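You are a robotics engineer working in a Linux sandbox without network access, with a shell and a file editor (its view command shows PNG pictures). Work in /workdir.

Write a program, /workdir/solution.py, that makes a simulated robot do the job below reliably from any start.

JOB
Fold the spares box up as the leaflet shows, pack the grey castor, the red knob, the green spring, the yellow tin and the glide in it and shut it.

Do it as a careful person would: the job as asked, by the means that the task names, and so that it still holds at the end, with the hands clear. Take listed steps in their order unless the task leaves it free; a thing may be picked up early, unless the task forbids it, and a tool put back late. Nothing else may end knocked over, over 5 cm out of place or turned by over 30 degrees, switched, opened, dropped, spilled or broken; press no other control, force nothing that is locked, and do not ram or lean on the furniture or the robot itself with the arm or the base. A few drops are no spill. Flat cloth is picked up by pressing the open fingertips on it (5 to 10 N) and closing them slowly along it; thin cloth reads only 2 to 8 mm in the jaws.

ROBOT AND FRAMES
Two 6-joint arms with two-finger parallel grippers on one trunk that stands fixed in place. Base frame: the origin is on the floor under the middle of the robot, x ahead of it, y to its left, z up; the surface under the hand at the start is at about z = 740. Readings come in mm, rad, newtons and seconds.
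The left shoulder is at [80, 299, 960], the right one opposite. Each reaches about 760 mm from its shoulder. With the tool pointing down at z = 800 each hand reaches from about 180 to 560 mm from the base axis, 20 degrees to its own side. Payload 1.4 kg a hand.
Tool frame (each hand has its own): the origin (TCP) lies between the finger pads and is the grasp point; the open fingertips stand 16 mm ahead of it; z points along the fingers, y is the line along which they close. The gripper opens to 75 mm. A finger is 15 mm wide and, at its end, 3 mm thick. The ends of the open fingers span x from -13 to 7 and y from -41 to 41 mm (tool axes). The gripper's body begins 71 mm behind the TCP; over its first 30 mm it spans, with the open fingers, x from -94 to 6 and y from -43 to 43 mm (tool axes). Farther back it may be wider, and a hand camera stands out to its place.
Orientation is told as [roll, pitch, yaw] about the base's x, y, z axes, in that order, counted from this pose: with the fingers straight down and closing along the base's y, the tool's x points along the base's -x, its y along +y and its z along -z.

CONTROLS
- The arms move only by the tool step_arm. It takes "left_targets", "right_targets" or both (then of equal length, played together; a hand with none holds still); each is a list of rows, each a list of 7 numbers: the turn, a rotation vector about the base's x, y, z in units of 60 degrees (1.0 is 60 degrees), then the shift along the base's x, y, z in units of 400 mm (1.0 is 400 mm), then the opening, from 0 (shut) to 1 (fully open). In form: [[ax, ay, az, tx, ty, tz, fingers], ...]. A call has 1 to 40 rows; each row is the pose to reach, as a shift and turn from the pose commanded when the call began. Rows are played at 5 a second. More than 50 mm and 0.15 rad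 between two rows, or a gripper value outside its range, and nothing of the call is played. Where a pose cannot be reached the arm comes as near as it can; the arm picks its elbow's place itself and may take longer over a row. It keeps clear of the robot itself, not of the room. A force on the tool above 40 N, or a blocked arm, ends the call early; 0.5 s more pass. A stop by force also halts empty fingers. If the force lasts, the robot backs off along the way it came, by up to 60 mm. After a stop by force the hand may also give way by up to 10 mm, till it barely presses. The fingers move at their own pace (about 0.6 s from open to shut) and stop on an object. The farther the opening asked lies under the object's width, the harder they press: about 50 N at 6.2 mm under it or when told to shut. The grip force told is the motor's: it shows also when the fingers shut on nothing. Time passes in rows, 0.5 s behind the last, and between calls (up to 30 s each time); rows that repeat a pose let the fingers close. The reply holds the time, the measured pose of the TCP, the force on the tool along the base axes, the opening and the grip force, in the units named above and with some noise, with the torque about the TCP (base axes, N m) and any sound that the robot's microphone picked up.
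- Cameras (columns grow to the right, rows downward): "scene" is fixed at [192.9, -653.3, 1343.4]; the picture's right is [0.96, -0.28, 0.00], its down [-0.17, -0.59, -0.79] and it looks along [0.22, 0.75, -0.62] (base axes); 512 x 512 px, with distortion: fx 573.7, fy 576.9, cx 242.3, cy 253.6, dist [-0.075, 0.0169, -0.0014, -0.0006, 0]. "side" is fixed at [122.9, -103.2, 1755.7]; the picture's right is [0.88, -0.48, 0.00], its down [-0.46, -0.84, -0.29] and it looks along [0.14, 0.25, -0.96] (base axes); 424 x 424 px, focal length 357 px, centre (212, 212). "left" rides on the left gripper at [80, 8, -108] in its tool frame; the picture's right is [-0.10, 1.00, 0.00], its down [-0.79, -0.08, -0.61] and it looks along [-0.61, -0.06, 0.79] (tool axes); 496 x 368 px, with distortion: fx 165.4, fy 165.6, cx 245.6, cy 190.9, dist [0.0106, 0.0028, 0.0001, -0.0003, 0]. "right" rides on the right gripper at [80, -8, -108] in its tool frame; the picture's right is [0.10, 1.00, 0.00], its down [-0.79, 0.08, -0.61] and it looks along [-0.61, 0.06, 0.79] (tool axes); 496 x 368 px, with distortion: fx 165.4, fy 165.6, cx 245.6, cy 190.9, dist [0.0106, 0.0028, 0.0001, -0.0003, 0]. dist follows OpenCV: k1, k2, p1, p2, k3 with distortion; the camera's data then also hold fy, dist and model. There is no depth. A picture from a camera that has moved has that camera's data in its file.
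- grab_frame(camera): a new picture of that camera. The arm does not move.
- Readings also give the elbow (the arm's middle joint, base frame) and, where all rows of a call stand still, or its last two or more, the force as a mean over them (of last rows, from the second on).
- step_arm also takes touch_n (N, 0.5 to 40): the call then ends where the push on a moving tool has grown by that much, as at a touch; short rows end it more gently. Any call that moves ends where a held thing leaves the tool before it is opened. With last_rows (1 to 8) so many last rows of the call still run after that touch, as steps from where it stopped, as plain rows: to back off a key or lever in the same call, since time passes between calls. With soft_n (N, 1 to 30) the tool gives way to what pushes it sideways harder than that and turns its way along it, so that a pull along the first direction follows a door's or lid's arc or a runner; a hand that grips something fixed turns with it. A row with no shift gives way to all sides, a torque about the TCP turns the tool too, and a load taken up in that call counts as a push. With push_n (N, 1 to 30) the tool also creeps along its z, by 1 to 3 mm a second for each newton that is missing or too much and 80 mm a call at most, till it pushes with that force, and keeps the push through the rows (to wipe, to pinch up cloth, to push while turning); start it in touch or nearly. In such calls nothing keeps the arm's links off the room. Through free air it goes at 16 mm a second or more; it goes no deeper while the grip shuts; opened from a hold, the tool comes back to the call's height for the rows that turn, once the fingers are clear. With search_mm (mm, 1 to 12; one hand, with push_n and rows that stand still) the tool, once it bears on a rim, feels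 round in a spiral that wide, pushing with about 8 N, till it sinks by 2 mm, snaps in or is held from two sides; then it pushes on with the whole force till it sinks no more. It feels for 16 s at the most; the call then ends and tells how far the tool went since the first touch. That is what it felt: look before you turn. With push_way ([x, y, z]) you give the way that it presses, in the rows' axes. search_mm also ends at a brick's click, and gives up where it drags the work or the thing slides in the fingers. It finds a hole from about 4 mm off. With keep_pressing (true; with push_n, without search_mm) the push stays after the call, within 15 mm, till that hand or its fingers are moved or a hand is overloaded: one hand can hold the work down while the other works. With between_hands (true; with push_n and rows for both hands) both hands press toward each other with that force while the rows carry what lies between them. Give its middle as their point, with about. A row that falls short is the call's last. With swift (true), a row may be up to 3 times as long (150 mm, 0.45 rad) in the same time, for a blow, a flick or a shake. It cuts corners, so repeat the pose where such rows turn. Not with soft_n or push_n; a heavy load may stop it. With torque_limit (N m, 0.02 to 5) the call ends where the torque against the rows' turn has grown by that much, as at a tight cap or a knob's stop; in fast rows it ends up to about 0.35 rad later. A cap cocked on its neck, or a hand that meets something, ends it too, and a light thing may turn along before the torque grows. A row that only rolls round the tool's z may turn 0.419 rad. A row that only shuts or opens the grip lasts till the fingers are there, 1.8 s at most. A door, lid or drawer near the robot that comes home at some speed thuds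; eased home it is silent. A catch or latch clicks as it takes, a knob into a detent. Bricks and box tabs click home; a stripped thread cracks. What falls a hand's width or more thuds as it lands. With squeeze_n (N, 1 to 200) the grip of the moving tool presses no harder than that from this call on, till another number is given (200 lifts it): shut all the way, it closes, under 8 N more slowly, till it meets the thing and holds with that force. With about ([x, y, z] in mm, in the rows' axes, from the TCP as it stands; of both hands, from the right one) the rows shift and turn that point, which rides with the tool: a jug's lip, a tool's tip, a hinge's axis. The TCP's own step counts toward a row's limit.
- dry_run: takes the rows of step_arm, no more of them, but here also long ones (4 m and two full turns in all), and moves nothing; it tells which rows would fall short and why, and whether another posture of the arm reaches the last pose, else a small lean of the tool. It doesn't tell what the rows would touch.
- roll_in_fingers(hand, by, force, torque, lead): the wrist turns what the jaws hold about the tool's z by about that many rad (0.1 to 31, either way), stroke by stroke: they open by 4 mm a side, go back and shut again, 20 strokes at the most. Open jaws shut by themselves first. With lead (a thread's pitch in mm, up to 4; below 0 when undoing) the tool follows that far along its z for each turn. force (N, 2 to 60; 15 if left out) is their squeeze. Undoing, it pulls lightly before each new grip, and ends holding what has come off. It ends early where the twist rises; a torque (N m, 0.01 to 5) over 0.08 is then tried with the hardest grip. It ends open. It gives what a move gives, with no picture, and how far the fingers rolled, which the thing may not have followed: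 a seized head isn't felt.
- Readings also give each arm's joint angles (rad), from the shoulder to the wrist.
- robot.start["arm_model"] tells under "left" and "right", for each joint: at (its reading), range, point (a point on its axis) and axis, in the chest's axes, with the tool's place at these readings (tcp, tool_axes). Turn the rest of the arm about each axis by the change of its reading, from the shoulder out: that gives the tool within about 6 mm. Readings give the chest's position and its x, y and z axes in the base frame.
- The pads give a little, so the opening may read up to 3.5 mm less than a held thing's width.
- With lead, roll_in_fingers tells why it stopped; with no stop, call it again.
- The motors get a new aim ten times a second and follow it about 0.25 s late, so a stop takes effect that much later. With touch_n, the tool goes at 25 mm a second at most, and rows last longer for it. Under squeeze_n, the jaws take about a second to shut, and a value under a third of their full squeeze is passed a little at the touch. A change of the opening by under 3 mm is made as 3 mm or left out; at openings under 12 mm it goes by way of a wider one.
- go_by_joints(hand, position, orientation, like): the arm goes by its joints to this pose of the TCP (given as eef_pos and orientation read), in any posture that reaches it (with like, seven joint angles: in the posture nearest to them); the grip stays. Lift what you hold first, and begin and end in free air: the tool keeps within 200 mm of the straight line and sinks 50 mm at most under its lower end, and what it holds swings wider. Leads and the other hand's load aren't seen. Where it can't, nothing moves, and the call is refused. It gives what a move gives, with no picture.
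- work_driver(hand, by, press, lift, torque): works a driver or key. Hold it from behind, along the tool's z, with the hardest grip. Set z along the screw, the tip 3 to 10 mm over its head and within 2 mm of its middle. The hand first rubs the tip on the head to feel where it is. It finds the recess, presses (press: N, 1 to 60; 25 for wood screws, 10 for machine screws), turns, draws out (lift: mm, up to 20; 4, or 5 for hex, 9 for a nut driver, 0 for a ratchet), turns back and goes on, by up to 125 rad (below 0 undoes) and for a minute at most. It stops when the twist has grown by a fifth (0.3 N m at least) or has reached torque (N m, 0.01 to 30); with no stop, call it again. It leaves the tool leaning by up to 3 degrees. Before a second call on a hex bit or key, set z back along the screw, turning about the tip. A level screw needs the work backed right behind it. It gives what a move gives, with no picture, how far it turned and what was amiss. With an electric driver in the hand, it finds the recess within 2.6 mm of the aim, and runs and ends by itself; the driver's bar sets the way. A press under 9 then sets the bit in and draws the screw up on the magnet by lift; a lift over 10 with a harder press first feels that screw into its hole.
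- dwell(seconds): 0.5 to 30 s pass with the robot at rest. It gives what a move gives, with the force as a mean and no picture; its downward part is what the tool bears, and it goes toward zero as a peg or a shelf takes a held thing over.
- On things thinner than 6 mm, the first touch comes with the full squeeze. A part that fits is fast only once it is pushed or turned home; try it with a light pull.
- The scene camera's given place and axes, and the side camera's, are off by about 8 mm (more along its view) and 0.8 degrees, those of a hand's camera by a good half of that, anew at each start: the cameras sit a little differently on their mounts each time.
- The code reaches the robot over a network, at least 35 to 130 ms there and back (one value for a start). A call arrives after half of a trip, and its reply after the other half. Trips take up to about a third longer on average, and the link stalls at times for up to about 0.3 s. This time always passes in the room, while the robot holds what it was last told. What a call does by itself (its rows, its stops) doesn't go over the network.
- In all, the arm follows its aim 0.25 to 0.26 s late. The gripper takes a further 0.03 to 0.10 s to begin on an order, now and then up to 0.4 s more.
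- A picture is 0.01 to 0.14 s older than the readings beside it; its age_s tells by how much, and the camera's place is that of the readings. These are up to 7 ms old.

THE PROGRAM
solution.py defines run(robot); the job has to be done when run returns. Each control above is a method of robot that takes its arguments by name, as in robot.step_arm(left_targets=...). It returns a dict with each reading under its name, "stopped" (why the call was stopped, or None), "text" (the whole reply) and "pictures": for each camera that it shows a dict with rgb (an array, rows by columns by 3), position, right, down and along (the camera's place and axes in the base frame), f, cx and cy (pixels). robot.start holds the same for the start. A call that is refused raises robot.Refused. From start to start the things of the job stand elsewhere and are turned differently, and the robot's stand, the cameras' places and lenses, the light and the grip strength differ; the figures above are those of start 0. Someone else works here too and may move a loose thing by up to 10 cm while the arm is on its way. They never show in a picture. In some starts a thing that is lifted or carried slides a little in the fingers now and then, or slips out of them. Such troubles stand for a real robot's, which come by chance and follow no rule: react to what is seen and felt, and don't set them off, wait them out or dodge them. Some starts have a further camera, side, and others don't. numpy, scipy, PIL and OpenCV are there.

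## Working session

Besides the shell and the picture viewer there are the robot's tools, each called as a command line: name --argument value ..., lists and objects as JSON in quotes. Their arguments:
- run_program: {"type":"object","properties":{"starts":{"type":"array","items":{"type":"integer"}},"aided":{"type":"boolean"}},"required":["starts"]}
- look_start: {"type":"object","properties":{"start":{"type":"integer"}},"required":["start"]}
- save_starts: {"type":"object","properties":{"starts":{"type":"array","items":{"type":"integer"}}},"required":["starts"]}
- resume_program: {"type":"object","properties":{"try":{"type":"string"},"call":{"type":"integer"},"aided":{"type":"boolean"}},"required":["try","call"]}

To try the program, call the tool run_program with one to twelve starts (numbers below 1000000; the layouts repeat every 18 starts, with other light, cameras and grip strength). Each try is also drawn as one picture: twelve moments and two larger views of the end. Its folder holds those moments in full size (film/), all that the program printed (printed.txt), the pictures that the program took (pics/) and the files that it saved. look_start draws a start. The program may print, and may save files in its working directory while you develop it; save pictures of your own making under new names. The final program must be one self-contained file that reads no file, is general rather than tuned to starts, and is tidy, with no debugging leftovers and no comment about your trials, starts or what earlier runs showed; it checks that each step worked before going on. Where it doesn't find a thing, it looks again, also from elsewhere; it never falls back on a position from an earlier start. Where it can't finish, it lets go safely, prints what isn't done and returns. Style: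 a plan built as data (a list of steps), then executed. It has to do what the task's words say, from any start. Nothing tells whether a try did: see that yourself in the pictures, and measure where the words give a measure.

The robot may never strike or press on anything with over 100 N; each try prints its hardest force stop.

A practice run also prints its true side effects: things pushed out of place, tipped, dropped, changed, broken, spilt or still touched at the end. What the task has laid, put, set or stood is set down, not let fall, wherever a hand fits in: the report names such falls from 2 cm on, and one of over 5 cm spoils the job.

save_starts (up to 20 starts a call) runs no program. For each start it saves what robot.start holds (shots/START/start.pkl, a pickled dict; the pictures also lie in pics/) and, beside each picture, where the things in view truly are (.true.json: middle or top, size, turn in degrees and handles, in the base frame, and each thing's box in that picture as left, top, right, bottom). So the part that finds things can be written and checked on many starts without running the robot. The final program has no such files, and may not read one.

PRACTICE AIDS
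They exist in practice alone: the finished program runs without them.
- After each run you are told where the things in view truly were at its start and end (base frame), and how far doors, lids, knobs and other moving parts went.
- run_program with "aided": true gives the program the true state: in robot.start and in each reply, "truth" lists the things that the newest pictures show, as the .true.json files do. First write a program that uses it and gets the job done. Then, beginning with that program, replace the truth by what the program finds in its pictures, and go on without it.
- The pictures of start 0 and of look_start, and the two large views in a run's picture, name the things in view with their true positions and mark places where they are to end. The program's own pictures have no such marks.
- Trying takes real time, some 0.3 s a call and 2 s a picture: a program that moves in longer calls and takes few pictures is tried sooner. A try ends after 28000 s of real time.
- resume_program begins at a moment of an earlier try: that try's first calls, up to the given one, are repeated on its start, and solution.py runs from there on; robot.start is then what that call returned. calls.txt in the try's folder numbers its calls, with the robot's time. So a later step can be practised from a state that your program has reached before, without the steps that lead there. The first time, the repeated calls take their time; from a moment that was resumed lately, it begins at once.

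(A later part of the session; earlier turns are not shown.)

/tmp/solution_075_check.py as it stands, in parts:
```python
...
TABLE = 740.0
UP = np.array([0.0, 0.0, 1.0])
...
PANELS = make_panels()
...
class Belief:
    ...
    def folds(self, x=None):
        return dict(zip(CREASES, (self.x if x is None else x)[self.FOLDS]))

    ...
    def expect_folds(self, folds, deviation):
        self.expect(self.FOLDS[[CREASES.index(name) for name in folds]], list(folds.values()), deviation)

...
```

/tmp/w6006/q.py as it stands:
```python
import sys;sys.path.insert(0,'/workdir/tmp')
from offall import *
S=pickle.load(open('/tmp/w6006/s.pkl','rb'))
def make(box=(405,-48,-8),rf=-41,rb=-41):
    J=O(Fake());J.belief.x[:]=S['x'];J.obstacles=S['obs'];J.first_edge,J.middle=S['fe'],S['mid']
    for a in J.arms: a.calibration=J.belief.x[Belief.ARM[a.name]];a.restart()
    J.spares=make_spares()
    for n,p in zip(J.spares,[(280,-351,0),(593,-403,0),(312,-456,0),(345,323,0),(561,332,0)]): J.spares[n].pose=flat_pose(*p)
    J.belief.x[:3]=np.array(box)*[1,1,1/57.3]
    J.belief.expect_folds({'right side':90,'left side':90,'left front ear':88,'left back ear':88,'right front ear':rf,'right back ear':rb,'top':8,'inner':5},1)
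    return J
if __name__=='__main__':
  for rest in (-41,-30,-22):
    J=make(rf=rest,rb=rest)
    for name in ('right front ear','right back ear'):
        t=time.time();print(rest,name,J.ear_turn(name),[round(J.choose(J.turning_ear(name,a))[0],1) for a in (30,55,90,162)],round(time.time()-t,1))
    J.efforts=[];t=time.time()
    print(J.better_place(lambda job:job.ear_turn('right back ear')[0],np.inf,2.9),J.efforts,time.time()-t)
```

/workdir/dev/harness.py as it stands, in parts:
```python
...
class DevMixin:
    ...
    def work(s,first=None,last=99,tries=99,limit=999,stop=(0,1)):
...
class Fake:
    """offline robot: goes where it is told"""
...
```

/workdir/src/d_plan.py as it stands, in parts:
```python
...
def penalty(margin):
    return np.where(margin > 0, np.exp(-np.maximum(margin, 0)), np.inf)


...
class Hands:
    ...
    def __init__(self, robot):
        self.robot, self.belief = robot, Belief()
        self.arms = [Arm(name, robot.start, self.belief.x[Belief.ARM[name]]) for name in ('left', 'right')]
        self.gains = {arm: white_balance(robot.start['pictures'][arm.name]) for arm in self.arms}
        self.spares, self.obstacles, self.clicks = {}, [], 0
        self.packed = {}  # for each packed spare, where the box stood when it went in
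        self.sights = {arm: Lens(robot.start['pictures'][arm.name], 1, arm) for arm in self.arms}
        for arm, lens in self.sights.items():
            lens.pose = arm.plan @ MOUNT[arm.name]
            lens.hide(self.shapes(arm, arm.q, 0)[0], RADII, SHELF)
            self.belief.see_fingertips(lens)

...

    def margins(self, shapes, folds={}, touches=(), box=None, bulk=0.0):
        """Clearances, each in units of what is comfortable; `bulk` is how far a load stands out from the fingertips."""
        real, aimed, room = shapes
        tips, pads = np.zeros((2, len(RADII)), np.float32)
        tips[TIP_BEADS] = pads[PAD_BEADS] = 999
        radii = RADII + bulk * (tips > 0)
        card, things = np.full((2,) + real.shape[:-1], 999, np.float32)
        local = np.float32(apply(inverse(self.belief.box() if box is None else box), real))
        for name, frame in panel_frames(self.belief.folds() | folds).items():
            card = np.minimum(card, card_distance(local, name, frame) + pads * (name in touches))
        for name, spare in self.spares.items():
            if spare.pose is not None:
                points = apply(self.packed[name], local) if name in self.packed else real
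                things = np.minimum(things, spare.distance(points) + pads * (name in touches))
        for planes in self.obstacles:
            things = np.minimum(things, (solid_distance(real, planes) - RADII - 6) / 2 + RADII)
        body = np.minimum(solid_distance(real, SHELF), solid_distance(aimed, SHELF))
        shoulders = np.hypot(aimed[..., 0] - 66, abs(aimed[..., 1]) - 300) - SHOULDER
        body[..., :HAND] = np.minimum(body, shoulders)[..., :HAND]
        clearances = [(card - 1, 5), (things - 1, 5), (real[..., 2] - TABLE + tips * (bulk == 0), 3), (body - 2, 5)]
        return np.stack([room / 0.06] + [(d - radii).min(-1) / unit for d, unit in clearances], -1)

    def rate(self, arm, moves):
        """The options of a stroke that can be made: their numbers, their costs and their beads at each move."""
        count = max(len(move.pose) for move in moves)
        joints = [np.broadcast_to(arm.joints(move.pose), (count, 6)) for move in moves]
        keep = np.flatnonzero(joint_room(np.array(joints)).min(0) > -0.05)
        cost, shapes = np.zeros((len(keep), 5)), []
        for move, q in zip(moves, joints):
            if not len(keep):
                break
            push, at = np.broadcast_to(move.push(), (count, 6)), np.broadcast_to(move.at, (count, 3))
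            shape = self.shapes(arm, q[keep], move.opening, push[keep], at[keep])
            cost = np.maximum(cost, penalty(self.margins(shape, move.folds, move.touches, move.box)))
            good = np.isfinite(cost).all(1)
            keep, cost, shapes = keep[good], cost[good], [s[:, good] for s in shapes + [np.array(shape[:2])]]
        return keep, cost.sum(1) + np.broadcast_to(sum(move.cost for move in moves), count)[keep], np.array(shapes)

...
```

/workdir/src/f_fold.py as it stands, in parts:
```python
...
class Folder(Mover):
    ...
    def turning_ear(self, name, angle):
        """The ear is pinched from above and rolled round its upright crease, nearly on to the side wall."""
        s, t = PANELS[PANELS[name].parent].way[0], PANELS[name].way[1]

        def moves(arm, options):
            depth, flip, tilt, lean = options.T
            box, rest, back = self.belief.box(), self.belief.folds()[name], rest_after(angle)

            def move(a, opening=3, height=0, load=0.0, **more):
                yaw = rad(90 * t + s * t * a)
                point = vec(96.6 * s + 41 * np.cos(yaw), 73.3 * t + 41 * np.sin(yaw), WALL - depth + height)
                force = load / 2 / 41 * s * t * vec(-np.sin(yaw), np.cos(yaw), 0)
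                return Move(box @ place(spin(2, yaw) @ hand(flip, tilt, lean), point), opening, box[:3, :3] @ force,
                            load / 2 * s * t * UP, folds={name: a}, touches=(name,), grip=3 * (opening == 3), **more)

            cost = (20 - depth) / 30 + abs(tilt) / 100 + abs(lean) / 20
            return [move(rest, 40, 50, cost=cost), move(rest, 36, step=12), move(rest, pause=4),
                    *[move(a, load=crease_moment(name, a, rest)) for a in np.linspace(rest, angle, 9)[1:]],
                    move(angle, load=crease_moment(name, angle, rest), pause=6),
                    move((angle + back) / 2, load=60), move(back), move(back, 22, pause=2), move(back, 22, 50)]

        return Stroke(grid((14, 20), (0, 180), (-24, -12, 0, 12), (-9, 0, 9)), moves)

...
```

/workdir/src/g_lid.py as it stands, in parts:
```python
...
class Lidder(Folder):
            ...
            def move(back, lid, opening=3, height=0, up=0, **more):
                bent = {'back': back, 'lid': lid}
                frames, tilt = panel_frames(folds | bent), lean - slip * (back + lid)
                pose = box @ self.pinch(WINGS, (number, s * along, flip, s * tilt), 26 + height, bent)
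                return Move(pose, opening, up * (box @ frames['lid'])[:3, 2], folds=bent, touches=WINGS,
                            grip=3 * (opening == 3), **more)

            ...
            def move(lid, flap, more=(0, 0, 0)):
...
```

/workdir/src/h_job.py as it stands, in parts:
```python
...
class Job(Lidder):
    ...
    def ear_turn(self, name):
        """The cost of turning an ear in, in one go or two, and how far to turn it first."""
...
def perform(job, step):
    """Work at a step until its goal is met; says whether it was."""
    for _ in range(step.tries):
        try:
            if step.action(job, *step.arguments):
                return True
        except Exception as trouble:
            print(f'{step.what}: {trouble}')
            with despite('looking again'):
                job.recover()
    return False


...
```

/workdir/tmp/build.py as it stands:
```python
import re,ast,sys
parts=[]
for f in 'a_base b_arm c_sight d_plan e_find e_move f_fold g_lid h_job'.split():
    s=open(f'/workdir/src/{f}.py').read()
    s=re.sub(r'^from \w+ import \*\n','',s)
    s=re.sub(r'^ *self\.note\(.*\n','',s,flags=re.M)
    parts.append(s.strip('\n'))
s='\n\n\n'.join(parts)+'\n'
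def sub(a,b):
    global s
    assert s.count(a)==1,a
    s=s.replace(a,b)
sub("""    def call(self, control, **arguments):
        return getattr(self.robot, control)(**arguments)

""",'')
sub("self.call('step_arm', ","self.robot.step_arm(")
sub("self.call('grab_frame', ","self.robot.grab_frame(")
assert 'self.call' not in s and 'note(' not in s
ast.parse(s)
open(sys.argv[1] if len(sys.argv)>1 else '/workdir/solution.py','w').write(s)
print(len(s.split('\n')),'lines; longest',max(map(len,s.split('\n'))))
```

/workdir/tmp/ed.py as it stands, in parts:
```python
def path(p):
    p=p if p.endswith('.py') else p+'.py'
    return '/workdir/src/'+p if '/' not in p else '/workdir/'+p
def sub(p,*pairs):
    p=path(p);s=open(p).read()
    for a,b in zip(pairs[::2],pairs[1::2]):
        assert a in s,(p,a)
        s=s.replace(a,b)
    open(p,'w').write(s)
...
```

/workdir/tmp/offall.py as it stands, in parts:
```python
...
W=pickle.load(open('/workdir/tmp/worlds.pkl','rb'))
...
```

View /workdir/tmp/m.jpg

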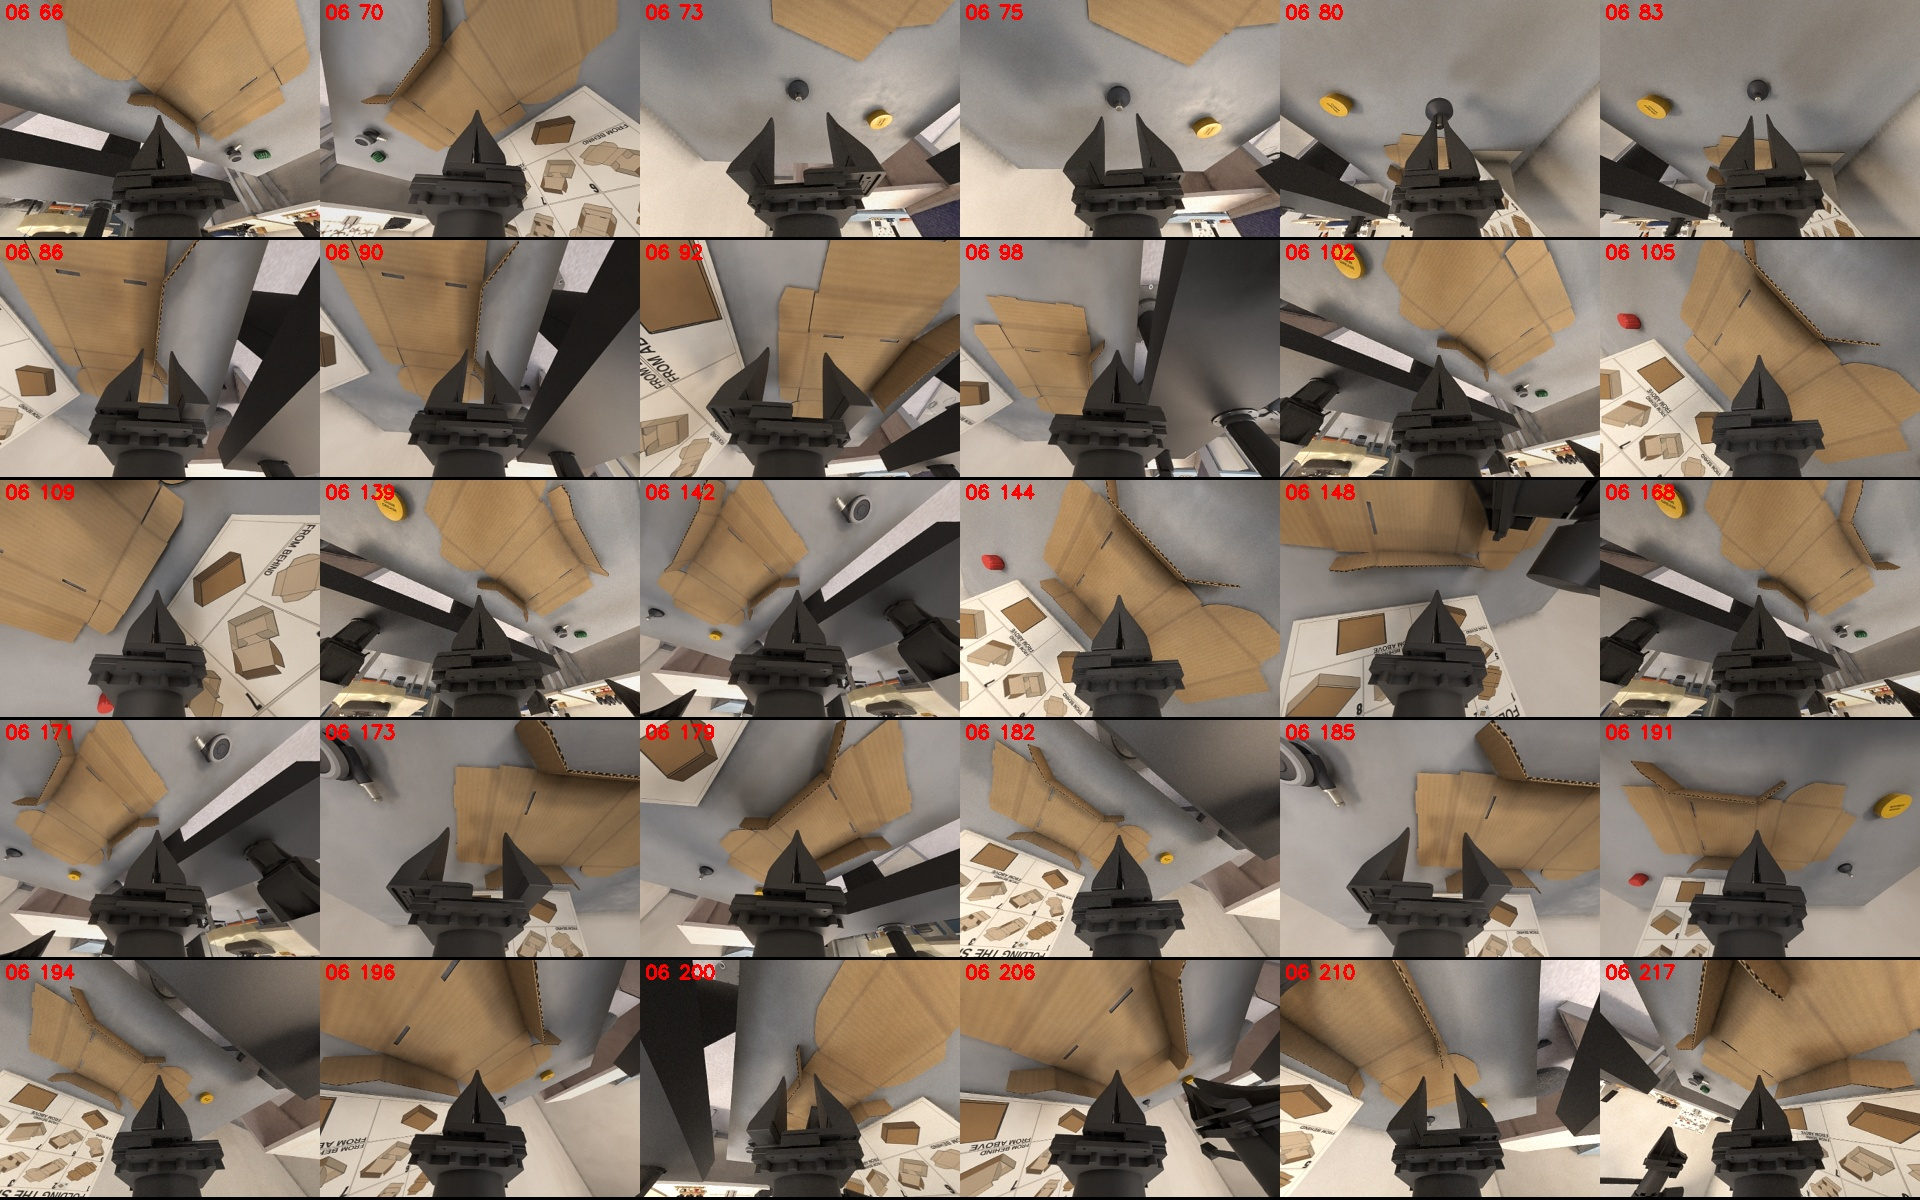

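```bash
cd /workdir/tmp; export OMP_NUM_THREADS=1 OPENBLAS_NUM_THREADS=1; cp -r /workdir/src /tmp/src_081; cat ed.py; cat > p1.py <<'E'
from ed import *
sub('f_fold',"""        s, t = PANELS[PANELS[name].parent].way[0], PANELS[name].way[1]
""","""        side = PANELS[name].parent
        s, t = PANELS[side].way[0], PANELS[name].way[1]
        wall = {side: min(self.belief.folds()[side], 86)}  # if it leans in, its ear draws it back
""")
sub('f_fold',"""                            load / 2 * s * t * UP, folds={name: a}, touches=(name,), grip=3 * (opening == 3), **more)
""","""                            load / 2 * s * t * UP, folds=wall | {name: a}, touches=(name,), grip=3 * (opening == 3),
                            **more)
""")
sub('d_plan',"""        self.packed = {}  # for each packed spare, where the box stood when it went in
""","""        self.packed = {}  # for each packed spare, where the box stood when it went in
        self.leeway = 0   # by which a stroke may brush the card, after no room was found for it
""")
sub('d_plan',"""            cost = np.maximum(cost, penalty(self.margins(shape, move.folds, move.touches, move.box)))
""","""            margins = self.margins(shape, move.folds, move.touches, move.box, leeway=self.leeway)
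            cost = np.maximum(cost, penalty(margins))
""")
sub('d_plan',"""box=None, bulk=0.0):""","""box=None, bulk=0.0, leeway=0):""")
sub('d_plan',"""        clearances = [(card - 1, 5), (things - 1, 5), (real[..., 2] - TABLE + tips * (bulk == 0), 3), (body - 2, 5)]
""","""        height = real[..., 2] - TABLE + tips * (bulk == 0)
        clearances = [(card - 1 + leeway, 5), (things - 1, 5), (height, 3), (body - 2, 5)]
""")
sub('h_job',"""    for _ in range(step.tries):
        try:
            if step.action(job, *step.arguments):
                return True
        except Exception as trouble:
            print(f'{step.what}: {trouble}')
""","""    job.leeway = 0
    for _ in range(step.tries):
        try:
            if step.action(job, *step.arguments):
                return True
        except Exception as trouble:
            print(f'{step.what}: {trouble}')
            if isinstance(trouble, NoRoom):
                job.leeway = min(job.leeway + 2, 6)
""")
E
python3 p1.py; diff -r /tmp/src_081 /workdir/src -x __pycache__; cd /tmp/w6006; cat > q4.py <<'E'
from q import *
def costs(J): return [np.round(J.ear_turn(n),1).tolist() for n in ('right front ear','right back ear')]
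for side in (80,90,96,102):
  for rb in (-41,44):
    J=make(rb=rb);J.belief.expect_folds({'right side':side},1);t=time.time();print('side',side,rb,costs(J),round(time.time()-t),flush=True)
E
python3 q4.py; cat /workdir/src/g_lid.py
```

```text
def path(p):
    p=p if p.endswith('.py') else p+'.py'
    return '/workdir/src/'+p if '/' not in p else '/workdir/'+p
def sub(p,*pairs):
    p=path(p);s=open(p).read()
    for a,b in zip(pairs[::2],pairs[1::2]):
        assert a in s,(p,a)
        s=s.replace(a,b)
    open(p,'w').write(s)
def between(p,a,b,new):
    p=path(p);s=open(p).read();i=s.index(a);j=s.index(b,i) if b else len(s)
    open(p,'w').write(s[:i]+new+s[j:])
diff -r -x __pycache__ /tmp/src_081/d_plan.py /workdir/src/d_plan.py
57a58
>         self.leeway = 0   # by which a stroke may brush the card, after no room was found for it
159c160
<     def margins(self, shapes, folds={}, touches=(), box=None, bulk=0.0):
---
>     def margins(self, shapes, folds={}, touches=(), box=None, bulk=0.0, leeway=0):
178c179,180
<         clearances = [(card - 1, 5), (things - 1, 5), (real[..., 2] - TABLE + tips * (bulk == 0), 3), (body - 2, 5)]
---
>         height = real[..., 2] - TABLE + tips * (bulk == 0)
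>         clearances = [(card - 1 + leeway, 5), (things - 1, 5), (height, 3), (body - 2, 5)]
192c194,195
<             cost = np.maximum(cost, penalty(self.margins(shape, move.folds, move.touches, move.box)))
---
>             margins = self.margins(shape, move.folds, move.touches, move.box, leeway=self.leeway)
>             cost = np.maximum(cost, penalty(margins))
diff -r -x __pycache__ /tmp/src_081/f_fold.py /workdir/src/f_fold.py
204c204,206
<         s, t = PANELS[PANELS[name].parent].way[0], PANELS[name].way[1]
---
>         side = PANELS[name].parent
>         s, t = PANELS[side].way[0], PANELS[name].way[1]
>         wall = {side: min(self.belief.folds()[side], 86)}  # if it leans in, its ear draws it back
215c217,218
<                             load / 2 * s * t * UP, folds={name: a}, touches=(name,), grip=3 * (opening == 3), **more)
---
>                             load / 2 * s * t * UP, folds=wall | {name: a}, touches=(name,), grip=3 * (opening == 3),
>                             **more)
diff -r -x __pycache__ /tmp/src_081/h_job.py /workdir/src/h_job.py
234a235
>     job.leeway = 0
240a242,243
>             if isinstance(trouble, NoRoom):
>                 job.leeway = min(job.leeway + 2, 6)
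side 80 -41 [[1.1, 162.0], [2.4, 90.0]] 4
side 80 44 [[1.6, 162.0], [1.9, 162.0]] 2
side 90 -41 [[1.3, 162.0], [2.7, 90.0]] 3
side 90 44 [[1.9, 162.0], [2.2, 162.0]] 2
side 96 -41 [[1.3, 162.0], [2.7, 90.0]] 3
side 96 44 [[1.9, 162.0], [2.2, 162.0]] 2
side 102 -41 [[1.3, 162.0], [2.7, 90.0]] 3
side 102 44 [[1.9, 162.0], [2.2, 162.0]] 2
from f_fold import *
# ---------------------------------------------------------------- the lid

SPAN = 72  # opening with which one finger bears on the lid and the other reaches behind the back wall
SHUT_BOX = {'back': 88, 'lid': 92, 'flap': 85}


class Lidder(Folder):
    def lifting_lid(self):
        """A wing is pinched and led up, so that the lid no longer lies on the table."""
        def moves(arm, options):
            number, along, flip, lean, slip = options.T
            s, folds, box = 1 - 2 * number, self.belief.folds(), self.belief.box()

            def move(back, lid, opening=3, height=0, up=0, **more):
                bent = {'back': back, 'lid': lid}
                frames, tilt = panel_frames(folds | bent), lean - slip * (back + lid)
                pose = box @ self.pinch(WINGS, (number, s * along, flip, s * tilt), 26 + height, bent)
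                return Move(pose, opening, up * (box @ frames['lid'])[:3, 2], folds=bent, touches=WINGS,
                            grip=3 * (opening == 3), **more)

            rest = rest_after(52)
            return [move(0, 0, 34, 50, cost=abs(lean + 30) / 40 + slip), move(0, 0, 34, step=12), move(0, 0, pause=3),
                    move(14, 8, up=2), move(33, 11, up=2.5), move(52, 12, up=2.5, pause=8),
                    move(rest, 1), move(rest, 1, 30, pause=2), move(rest, 1, 30, 50)]

        return Stroke(grid((0, 1), (190, 205, 220), (-1, 1), (-40, -30, -20, -10), (0, 0.25, 0.5)), moves)

    def tray_hold(self):
        return self.holding((-50, -25, 0, 25, 50), (-30, -10, 15), lambda work: (0, 15), leans=(0, 28, 38))

    def lift_lid(self):
        arm, moves, holder = self.begin(self.lifting_lid(), self.tray_hold())
        self.follow(arm, moves[1:3], holder)
        self.play(squeeze_n=10)
        self.note('wing', arm)
        self.follow(arm, moves[3:6], holder)
        self.play()
        self.note('*lifted', arm)
        self.follow(arm, moves[6:-1], holder)
        self.play()
        self.follow(arm, moves[-1:], holder)
        self.play(squeeze_n=UNLIMITED)
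        self.end(holder)
        self.belief.expect_folds({'back': rest_after(52), 'lid': 1}, 5)

    def on_lid(self, R, along, back, lid, deepest=80, share=1.0, span=0):
        """The foremost finger bears on the lid from behind, the nearer its crease the farther it has come over."""
        overlap, yields = np.interp(back + lid, [70, 115], [28, deepest]), 'back' if back < 89 else 'lid'
        move = self.pushing('back', 'lid', {'back': back, 'lid': lid}, R, along, yields, overlap, share)
        behind = np.sign(move.pose[..., :3, 1] @ self.hinge('back')[:3, 0]) * span / 2
        return replace(move, pose=move.pose @ shift(0, behind, 0), opening=span, at=vec(0, -behind, TIP[2]),
                       touches=('back', 'lid', 'flap'), step=20)

    def swinging_lid(self, last, deepest, span=0):
        """The lid is pushed until the back wall stands, and on until the lid's crease is at `last`."""
        folds = self.belief.folds()
        start, upright = np.array([folds['back'], folds['lid']]), np.array([90, min(last, 22 + folds['lid'])])
        path = [*np.linspace(start, upright, 7), *np.linspace(upright, (90, last), 3)[1:]]

        def moves(arm, options):
            along, R, away = options.T[0], hand(*options.T[1:]), self.hinge('back')[:3, 0]
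            pushes = [self.on_lid(R, along, *angles, deepest, span=span) for angles in path]
            cost = abs(along) / 100 + abs(options.T[3]) / 80 + (overhang(R) + 25) ** 2 / 2000
            return [clear(pushes[0], 40 * away + 55 * UP, cost=cost), clear(pushes[0], 34 * away, step=15),
                    replace(pushes[0], step=5), *pushes[1:]]

        if span:
            return Stroke(grid((-30, 0, 30), (-90, 90), [-42], (-20, -10, 0, 10, 20)), moves)
        options = grid((-30, 0, 30), range(-90, 91, 30), (-42, -30, -18), (-20, 0, 20))
        return Stroke(options[overhang(hand(*options.T[1:])) < 5], moves)

    def raise_back(self):
        arm, moves, holder = self.begin(self.swinging_lid(22, 28), self.tray_hold())
        self.follow(arm, moves[1:], holder)
        arm.wait(8)
        self.play()
        self.note('*back up', arm)
        easing = [replace(move, force=move.force * u) for move, u in zip(moves[-3:4:-1], (0.6, 0.3, 0, 0))]
        self.follow(arm, easing, holder)
        arm.go(rigid(p=20 * self.hinge('back')[:3, 0] + 60 * UP) @ arm.plan)
        self.play()
        self.end(holder)
        self.belief.expect_folds({'back': 44, 'lid': 6}, 6)

    def tucking(self, lid):
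        """The fingertips fold the flap under the lid, which stands at this angle, and lead it down into the box."""
        rest, reach = min(self.belief.folds()['flap'], 60), 28

        def moves(arm, options):
            along, R, box = options.T[0], hand(*options.T[1:]), self.belief.box()

            def move(lid, flap, more=(0, 0, 0)):
                folds = {'back': 90, 'lid': lid, 'flap': flap}
                F, hinge = (panel_frames(folds)[name] @ crease_frame(name) for name in ('flap', 'lid'))
                point, inward = apply(F, [reach, 0, -HALF]), F[:3, 2]
                tip = point + vec(along, 0, 0) - stands_out(R, inward)[..., None] * inward
                way = hinge[:3, 3] - point  # a push straight at the lid's crease leaves the lid where it is
                force = way * (0.3 + 0.35 * crease_moment('flap', flap, rest) / reach) / (way @ inward) + more
                return Move(box @ place(R, tip), 0, box[:3, :3] @ force, folds=folds, touches=('flap', 'lid'), step=7)

            def beside(move, y, z, **more):
                return clear(move, box[:3, :3] @ [0, y, z], step=16, **more)

            first, last = move(lid, rest), move(76, 114, (0, 1, -2))
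            cost = abs(along) / 60 + abs(options.T[2]) / 60 + (options.T[3] - 32) / 5
            return [beside(first, -34, 28, cost=cost), beside(first, -10, 20), first,
                    *[move(lid, flap) for flap in (80, 100, 114, 114, 114)], move(69, 114, (0, 1, -2)), last,
                    beside(last, -26, 14), beside(last, -45, 50)]

        return Stroke(grid((-30, 0, 30), range(-135, 181, 45), (-15, 0, 15), (32, 37, 42)), moves)

    def steer(self, paths, extra):
        """Play the arms' moves one by one; a hand that has stayed behind adds to its `extra` push.

        The first hand's rear finger keeps the box from sliding away under the push of the second hand.
        """
        for moves in zip(*paths.values()):
            ways = [move.force / (np.linalg.norm(move.force) + 1e-6) for move in moves]
            first, *rest = [replace(move, force=capped(move.force + extra[arm] * way, 19))
                            for arm, move, way in zip(paths, moves, ways)]
            brace = sum(move.force for move in rest) * np.array([-0.8, -0.8, 0])
            lever = times(first.pose[:3, :3], first.at * [0, -2, 0])
            first = replace(first, force=first.force + brace, torque=np.cross(lever, brace))
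            for arm, move in zip(paths, [first, *rest]):
                self.follow(arm, [move])
            self.play()
            for arm, move, way in zip(paths, moves, ways):
                extra[arm] += 0.7 * max(way @ arm.lag() - 1.5, 0) / max(way @ arm.softness(arm.plan, arm.at) @ way, 0.8)
                self.note('#' * (arm is list(paths)[0]) + f'steer {[round(v) for k, v in move.folds.items() if k in ("lid", "flap")]}', arm)

    def lid_under(self, arm, move):
        """The angle of the lid, told by how far the finger on it is from where this move has it."""
        hinge = self.belief.box() @ panel_frames(move.folds)['lid'] @ crease_frame('lid')
        here, there = (apply(inverse(hinge) @ pose, move.at) for pose in (arm.pose(), move.pose))
        return move.folds['lid'] + np.degrees((here[2] - there[2]) / there[0])

    def stays_shut(self, arm):
        """Look whether the lid has stayed down without the finger on it, as it does only with its flap tucked in."""
        self.belief.expect_folds({'back': 88, 'lid': 54, 'flap': 60}, 4)
        for pose in self.telling_views(arm, ['lid'])[:1]:
            self.travel(arm, pose, 0).wait(2)
            self.play()
        return self.likeliest([self.picture(arm)], [SHUT_BOX])['lid'] > 76

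    def wall_hold(self):
        return self.holding((-40, 0, 40), (-71,), lambda work: (0, -71), on_wall=True, leans=(32, 42))

    def lid_swing(self):
        """The swing that begins the shutting; a lid that is bent is pushed near its crease, lest its wings catch."""
        rest = self.belief.folds()['lid']
        return self.swinging_lid(max(38, rest + 8), 80 if rest < 25 else 120, SPAN)

    def shut_lid(self):
        """One hand brings the lid down while the other tucks its flap in behind the front wall."""
        arm, moves, tucker = self.begin(self.lid_swing(), self.wall_hold())
        local = inverse(self.hinge('back')) @ moves[0].pose
        R, along = local[:3, :3], apply(local, TIP)[1]
        near, hold, half, down, low, shut = (
            self.on_lid(spin(1, rad(min(56 - lid, 0))) @ R, along, 90, lid, 93 - 0.2 * lid, share, SPAN)
            for lid, share in ((50, 0.5), (58, 0.5), (69, 1.2), (76, 1.2), (82, 1.2), (92, 1.6)))
        self.follow(arm, moves[1:], tucker)
        self.play()
        self.end(tucker, 0)
        self.belief.expect_folds(moves[-1].folds, 4)
        option = self.chosen(self.tucking(60), arms=[tucker])[1]
        for _ in range(3):
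            extra = {arm: 0.0, tucker: 0.0}
            self.travel(tucker, self.tucking(60).moves(tucker, option)[0].pose)
            self.play()
            self.steer({arm: [near, hold, hold]}, extra)
            _, above, *tuck, off, away = self.tucking(self.lid_under(arm, hold) + 2).moves(tucker, option)
            self.follow(tucker, [above])
            self.steer({arm: [hold] * (len(tuck) - 2) + [half, down], tucker: tuck}, extra)
            self.follow(tucker, [off, away])
            self.steer({arm: [low, low]}, extra)
            if self.lid_under(arm, low) < 85:  # easing the lid frees a flap that has caught on a spare
                self.steer({arm: [down, down]}, {arm: 0.0})
                self.steer({arm: [low, low]}, extra)
            if self.lid_under(arm, low) > 85:
                self.steer({arm: [shut, shut]}, extra)
            self.follow(arm, [low, down, half, hold, near])
            self.play()
            if self.stays_shut(tucker):
                way_out, folds = [clear(near, 45 * UP)], SHUT_BOX
                break
        else:
            way_out, folds = [clear(move, 0 * UP) for move in moves[::-1]], {'back': 45, 'lid': 35}
        self.follow(arm, way_out)
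        self.play()
        self.end(None)
        self.belief.expect_folds(folds, 3)
```

```bash
cd /tmp/w6006; export OMP_NUM_THREADS=1 OPENBLAS_NUM_THREADS=1; cat > q5.py <<'E'
import sys;sys.path.insert(0,'/workdir/tmp')
from synth import *
class L(S):
    def fold_over(s,n,a):
        super().fold_over(n,a)
        if n.endswith('side'): s.belief.expect_folds({n:98,n[:-4]+'front ear':-42,n[:-4]+'back ear':-42},1)
J=L(Fake());J.world=W[int(sys.argv[1])];t=time.time();J.work(stop=range(14));print('cpu',round(time.time()-t))
E
(timeout 200 python3 q5.py 12 > a.txt 2>&1 &  timeout 200 python3 q5.py 14 > b.txt 2>&1; wait); for f in a b; do grep "=====\|TROUBLE\|CRASH\|FAILED\|choose\|cpu" $f.txt | awk '{ if ($2=="choose") printf "%s:%s ",$3,$4; else if ($2=="=====") printf "\n[%s] ",$3; else print }'; done; cd /workdir/tmp; python3 build.py; cd ..; diff solution.py /tmp/solution_081.py; awk 'length>120' solution.py; python3 -m pyflakes solution.py 2>&1 | head
```

```text
[0] 
[1] cracking:0.43 folding_over:1.66 setting:0.75 dragging:0.01 cracking:0.69 folding_over:2.9 
[2] cracking:0.34 
[3] turning_ear:1.57 turning_ear:2.56 turning_ear:0.82 turning_ear:1.56 turning_ear:2.41 turning_ear:1.09 turning_ear:1.63 
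[4] rolling_front:1.38 
[5] cracking:0.43 folding_over:2.62 dragging:0.01 cracking:0.04 folding_over:3.17 
[6] cracking:0.36 folding_over:1.63 
[7] lifting_lid:1.0 swinging_lid:1.72 
[8] setting:0.43 setting:0.31 
[9] setting:0.56 
[10] setting:1.06 
[11] setting:1.4 
[12] setting:0.4 
[13] swinging_lid:0.74 tucking:0.4 holding:0.02 0 END t=1149 real=124 cpu=122 0 0 None
cpu 124

[0] 
[1] cracking:0.07 folding_over:1.79 setting:1.34 setting:1.2 dragging:0.06 cracking:0.48 folding_over:2.52 
[2] cracking:0.33 
[3] turning_ear:1.21 turning_ear:1.65 turning_ear:1.19 turning_ear:3.25 turning_ear:1.59 turning_ear:1.9 setting:0.97 dragging:0.01 turning_ear:2.34 turning_ear:2.47 
[4] rolling_front:1.3 
[5] dragging:0.01 cracking:0.06 folding_over:3.18 dragging:0.01 cracking:0.15 folding_over:2.87 
[6] cracking:0.36 folding_over:1.98 
[7] lifting_lid:0.96 swinging_lid:1.88 
[8] setting:0.79 setting:0.25 
[9] setting:0.59 
[10] setting:1.39 
[11] setting:1.12 
[12] setting:0.19 
[13] swinging_lid:0.75 tucking:0.4 holding:0.02 0 END t=1260 real=147 cpu=143 0 0 None
cpu 147
2635 lines; longest 120
791d790
<         self.leeway = 0   # by which a stroke may brush the card, after no room was found for it
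890c889
<     def margins(self, shapes, folds={}, touches=(), box=None, bulk=0.0, leeway=0):
---
>     def margins(self, shapes, folds={}, touches=(), box=None, bulk=0.0):
909,910c908
<         height = real[..., 2] - TABLE + tips * (bulk == 0)
<         clearances = [(card - 1 + leeway, 5), (things - 1, 5), (height, 3), (body - 2, 5)]
---
>         clearances = [(card - 1, 5), (things - 1, 5), (real[..., 2] - TABLE + tips * (bulk == 0), 3), (body - 2, 5)]
924,925c922
<             margins = self.margins(shape, move.folds, move.touches, move.box, leeway=self.leeway)
<             cost = np.maximum(cost, penalty(margins))
---
>             cost = np.maximum(cost, penalty(self.margins(shape, move.folds, move.touches, move.box)))
2036,2038c2033
<         side = PANELS[name].parent
<         s, t = PANELS[side].way[0], PANELS[name].way[1]
<         wall = {side: min(self.belief.folds()[side], 86)}  # if it leans in, its ear draws it back
---
>         s, t = PANELS[PANELS[name].parent].way[0], PANELS[name].way[1]
2049,2050c2044
<                             load / 2 * s * t * UP, folds=wall | {name: a}, touches=(name,), grip=3 * (opening == 3),
<                             **more)
---
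>                             load / 2 * s * t * UP, folds={name: a}, touches=(name,), grip=3 * (opening == 3), **more)
2614d2607
<     job.leeway = 0
2621,2622d2613
<             if isinstance(trouble, NoRoom):
<                 job.leeway = min(job.leeway + 2, 6)
python3.13: No module named pyflakes
```

```bash
cp /workdir/solution.py /tmp/solution_084.py
```

```text
(no output)
```

run_program --starts '[162,163,164,165,166,168,169,172,174,176,177,179]'

```text
start 162: the program ran to its end; ended at 1477 s after 580 calls; force stops 1, the hardest at 40 N; side effects: none; picture: runs/084_start162/film.png
truly, at the start (base frame, mm): spares box middle [341.0, 47.0, 741.0], turned -12.0 degrees; grey castor middle [250.0, -250.0, 760.0], turned -85.0 degrees; spares box inside top [341.0, 48.0, 743.0], turned -12.0 degrees; red knob middle [332.0, -204.0, 756.0], turned -166.0 degrees; green spring middle [482.0, -152.0, 753.0], turned -127.0 degrees; yellow tin middle [367.0, 466.0, 751.0], turned -59.0 degrees; glide middle [216.0, 402.0, 760.0], turned -35.0 degrees; spares box inner wall middle [308.0, -113.0, 741.0], turned to -0.0 degrees (shut 90.0, open 0.0); spares box wall top middle [314.0, -84.0, 741.0], turned to -0.0 degrees (shut 90.0, open 0.0); spares box front wall middle [320.0, -55.0, 741.0], turned to -0.0 degrees (shut 90.0, open 0.0); spares box right front ear middle [440.0, -79.0, 741.0], turned to -0.0 degrees (shut 90.0, open 0.0); spares box left front ear middle [200.0, -29.0, 741.0], turned to -0.0 degrees (shut 90.0, open 0.0); grey castor wheels middle [227.0, -252.0, 760.0], turned to -0.0 degrees (shut 0.0, open 360.0); spares box left lid wing middle [273.0, 270.0, 741.0], turned to 0.0 degrees (shut 90.0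, open 0.0); spares box lid middle [382.0, 244.0, 741.0], turned to 0.0 degrees (shut 90.0, open 0.0); spares box right side middle [462.0, 21.0, 741.0], turned to 0.0 degrees (shut 90.0, open 0.0)
truly, at the end (base frame, mm): spares box middle [399.0, -21.0, 741.0], turned -8.0 degrees; grey castor middle [359.0, 19.0, 763.0], turned 24.0 degrees; spares box inside top [399.0, -20.0, 743.0], turned -8.0 degrees; red knob middle [391.0, -43.0, 759.0], turned 87.0 degrees; green spring middle [445.0, -59.0, 756.0], turned 81.0 degrees; yellow tin middle [436.0, 9.0, 754.0], turned -47.0 degrees; glide middle [339.0, -38.0, 763.0], turned -2.0 degrees; spares box wall top middle [389.0, -94.0, 795.0], turned to 88.8 degrees (shut 90.0, open 0.0); spares box left front ear middle [322.0, -84.0, 768.0], turned to 89.6 degrees (shut 90.0, open 0.0); spares box front wall middle [388.0, -97.0, 768.0], turned to 89.5 degrees (shut 90.0, open 0.0); spares box inner wall middle [389.0, -90.0, 769.0], turned to 90.5 degrees (shut 90.0, open 0.0); spares box lid flap middle [390.0, -86.0, 766.0], turned to 84.9 degrees (shut 90.0, open 0.0); spares box right front ear middle [455.0, -104.0, 768.0], turned to 89.6 degrees (shut 90.0, open 0.0); spares box left back ear middle [343.0, 61.0, 768.0], turned to 89.5 degrees (shut 90.0, open 0.0); spares box back wall middle [410.0, 56.0, 768.0], turned to 87.8 degrees (shut 90.0, open 0.0); spares box lid middle [400.0, -14.0, 791.0], turned to 94.9 degrees (shut 90.0, open 0.0)
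truly, parts that move: spares box inner wall turns from 90 (shut) to 0 (open) degrees: -0 at the start, -0.1 to 106.9 on the way, 90.5 at the end; spares box wall top turns from 90 (shut) to 0 (open) degrees: -0 at the start, -0 to 98.1 on the way, 88.8 at the end; spares box front wall turns from 90 (shut) to 0 (open) degrees: -0 at the start, -0.1 to 90.5 on the way, 89.5 at the end; spares box right front ear turns from 90 (shut) to 0 (open) degrees: -0 at the start, -29.4 to 158.4 on the way, 89.6 at the end; spares box left front ear turns from 90 (shut) to 0 (open) degrees: -0 at the start, -74.6 to 162.1 on the way, 89.6 at the end; grey castor wheels turns from 0 (shut) to 360 (open) degrees: -0 at the start, -0.2 to 2.1 on the way, 2.1 at the end; spares box left lid wing turns from 90 (shut) to 0 (open) degrees: 0 at the start, 0 to 172 on the way, 89 at the end; spares box lid turns from 90 (shut) to 0 (open) degrees: 0 at the start, -0.4 to 94.9 on the way, 94.9 at the end
fold the side walls up: a move was cut short: stopped in row 9 (left hand): the force on the tool passed its limit at 40 N (the readings are from after the stop); the commanded pose is now the measured one

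start 163: the program ran to its end; ended at 1386 s after 590 calls; force stops 0; side effects: none; picture: runs/084_start163/film.png
truly, at the start (base frame, mm): spares box middle [343.0, -37.0, 741.0], turned 25.0 degrees; grey castor middle [250.0, -300.0, 760.0], turned -85.0 degrees; spares box inside top [343.0, -35.0, 743.0], turned 25.0 degrees; red knob middle [333.0, -369.0, 756.0], turned -13.0 degrees; green spring middle [431.0, -293.0, 753.0], turned -141.0 degrees; yellow tin middle [501.0, 383.0, 751.0], turned 53.0 degrees; glide middle [441.0, 288.0, 760.0], turned -144.0 degrees; spares box left front ear middle [274.0, -181.0, 741.0], turned to -0.0 degrees (shut 90.0, open 0.0); spares box inner wall middle [411.0, -184.0, 741.0], turned to -0.0 degrees (shut 90.0, open 0.0); spares box wall top middle [399.0, -158.0, 741.0], turned to -0.0 degrees (shut 90.0, open 0.0); grey castor wheels middle [227.0, -302.0, 760.0], turned to -0.0 degrees (shut 0.0, open 360.0); spares box front wall middle [386.0, -130.0, 741.0], turned to -0.0 degrees (shut 90.0, open 0.0); spares box back wall middle [300.0, 57.0, 741.0], turned to -0.0 degrees (shut 90.0, open 0.0); spares box lid middle [260.0, 146.0, 741.0], turned to 0.0 degrees (shut 90.0, open 0.0); spares box left side middle [231.0, -88.0, 741.0], turned to 0.0 degrees (shut 90.0, open 0.0); spares box right lid wing middle [360.0, 196.0, 741.0], turned to 0.0 degrees (shut 90.0, open 0.0)
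truly, at the end (base frame, mm): spares box middle [379.0, -26.0, 741.0], turned 6.0 degrees; grey castor middle [250.0, -300.0, 760.0], turned -85.0 degrees; spares box inside top [379.0, -24.0, 743.0], turned 6.0 degrees; red knob middle [333.0, -369.0, 756.0], turned -13.0 degrees; green spring middle [436.0, -423.0, 753.0], turned -91.0 degrees; yellow tin middle [501.0, 383.0, 751.0], turned 53.0 degrees; glide middle [375.0, 414.0, 760.0], turned -16.0 degrees; grey castor wheels middle [227.0, -302.0, 760.0], turned to -0.0 degrees (shut 0.0, open 360.0); spares box lid flap middle [348.0, 267.0, 742.0], turned to 0.0 degrees (shut 90.0, open 0.0); spares box lid middle [358.0, 174.0, 742.0], turned to -0.2 degrees (shut 90.0, open 0.0); spares box left lid wing middle [246.0, 166.0, 742.0], turned to 0.1 degrees (shut 90.0, open 0.0); spares box inner wall middle [391.0, -144.0, 779.0], turned to 80.0 degrees (shut 90.0, open 0.0); spares box wall top middle [392.0, -156.0, 755.0], turned to 31.9 degrees (shut 90.0, open 0.0); spares box right lid wing middle [469.0, 189.0, 742.0], turned to 0.2 degrees (shut 90.0, open 0.0); spares box left front ear middle [318.0, -107.0, 770.0], turned to 88.0 degrees (shut 90.0, open 0.0); spares box front wall middle [390.0, -128.0, 747.0], turned to 12.5 degrees (shut 90.0, open 0.0)
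truly, parts that move: spares box left front ear turns from 90 (shut) to 0 (open) degrees: -0 at the start, -39.7 to 161.9 on the way, 88 at the end; spares box inner wall turns from 90 (shut) to 0 (open) degrees: -0 at the start, -0 to 133.9 on the way, 80 at the end; spares box wall top turns from 90 (shut) to 0 (open) degrees: -0 at the start, -0 to 59.5 on the way, 31.9 at the end; grey castor wheels turns from 0 (shut) to 360 (open) degrees: -0 at the start, -0 to -0 on the way, -0 at the end; spares box front wall turns from 90 (shut) to 0 (open) degrees: -0 at the start, -0.1 to 90.5 on the way, 12.5 at the end; spares box back wall turns from 90 (shut) to 0 (open) degrees: -0 at the start, -1.4 to 2.4 on the way, 0.1 at the end; spares box lid turns from 90 (shut) to 0 (open) degrees: 0 at the start, -0.2 to 1.7 on the way, -0.2 at the end; spares box left side turns from 90 (shut) to 0 (open) degrees: 0 at the start, 0 to 151.3 on the way, 86.8 at the end
Not done: raise the front and roll the inner wall in till its tabs click; fold the wings up; fold the flap up; raise the back wall; pack the grey castor; pack the red knob; pack the green spring; pack the yellow tin; pack the glide; shut the lid

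start 164: the program ran to its end; ended at 1674 s after 647 calls; force stops 0; side effects: none; picture: runs/084_start164/film.png
truly, at the start (base frame, mm): spares box middle [325.0, -40.0, 741.0], turned -9.0 degrees; grey castor middle [250.0, -300.0, 760.0], turned -85.0 degrees; spares box inside top [326.0, -38.0, 743.0], turned -9.0 degrees; red knob middle [572.0, -263.0, 756.0], turned 151.0 degrees; green spring middle [371.0, -361.0, 753.0], turned -121.0 degrees; yellow tin middle [385.0, 403.0, 751.0], turned -176.0 degrees; glide middle [449.0, 325.0, 760.0], turned -148.0 degrees; spares box wall top middle [306.0, -171.0, 741.0], turned to -0.0 degrees (shut 90.0, open 0.0); spares box front wall middle [310.0, -142.0, 741.0], turned to -0.0 degrees (shut 90.0, open 0.0); spares box inner wall middle [301.0, -200.0, 741.0], turned to -0.0 degrees (shut 90.0, open 0.0); spares box right front ear middle [432.0, -160.0, 741.0], turned to -0.0 degrees (shut 90.0, open 0.0); spares box right side middle [447.0, -58.0, 741.0], turned to 0.0 degrees (shut 90.0, open 0.0); grey castor wheels middle [227.0, -302.0, 760.0], turned to -0.0 degrees (shut 0.0, open 360.0); spares box left front ear middle [188.0, -123.0, 741.0], turned to -0.0 degrees (shut 90.0, open 0.0); spares box left side middle [204.0, -21.0, 741.0], turned to 0.0 degrees (shut 90.0, open 0.0); spares box back wall middle [341.0, 62.0, 741.0], turned to -0.0 degrees (shut 90.0, open 0.0)
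truly, at the end (base frame, mm): spares box middle [400.0, -67.0, 741.0], turned 7.0 degrees; grey castor middle [342.0, -30.0, 763.0], turned 42.0 degrees; spares box inside top [400.0, -65.0, 743.0], turned 7.0 degrees; red knob middle [402.0, -91.0, 759.0], turned 108.0 degrees; green spring middle [458.0, -90.0, 756.0], turned 102.0 degrees; yellow tin middle [430.0, -28.0, 754.0], turned 150.0 degrees; glide middle [344.0, -107.0, 763.0], turned 153.0 degrees; spares box left front ear middle [341.0, -148.0, 768.0], turned to 89.6 degrees (shut 90.0, open 0.0); spares box wall top middle [408.0, -140.0, 795.0], turned to 89.8 degrees (shut 90.0, open 0.0); spares box front wall middle [409.0, -143.0, 768.0], turned to 89.5 degrees (shut 90.0, open 0.0); spares box inner wall middle [408.0, -136.0, 768.0], turned to 89.4 degrees (shut 90.0, open 0.0); spares box lid flap middle [407.0, -132.0, 766.0], turned to 84.9 degrees (shut 90.0, open 0.0); spares box left side middle [304.0, -78.0, 768.0], turned to 89.7 degrees (shut 90.0, open 0.0); spares box left lid wing middle [311.0, -73.0, 771.0], turned to 98.6 degrees (shut 90.0, open 0.0); spares box right front ear middle [475.0, -132.0, 768.0], turned to 89.6 degrees (shut 90.0, open 0.0); spares box lid middle [399.0, -60.0, 791.0], turned to 94.8 degrees (shut 90.0, open 0.0)
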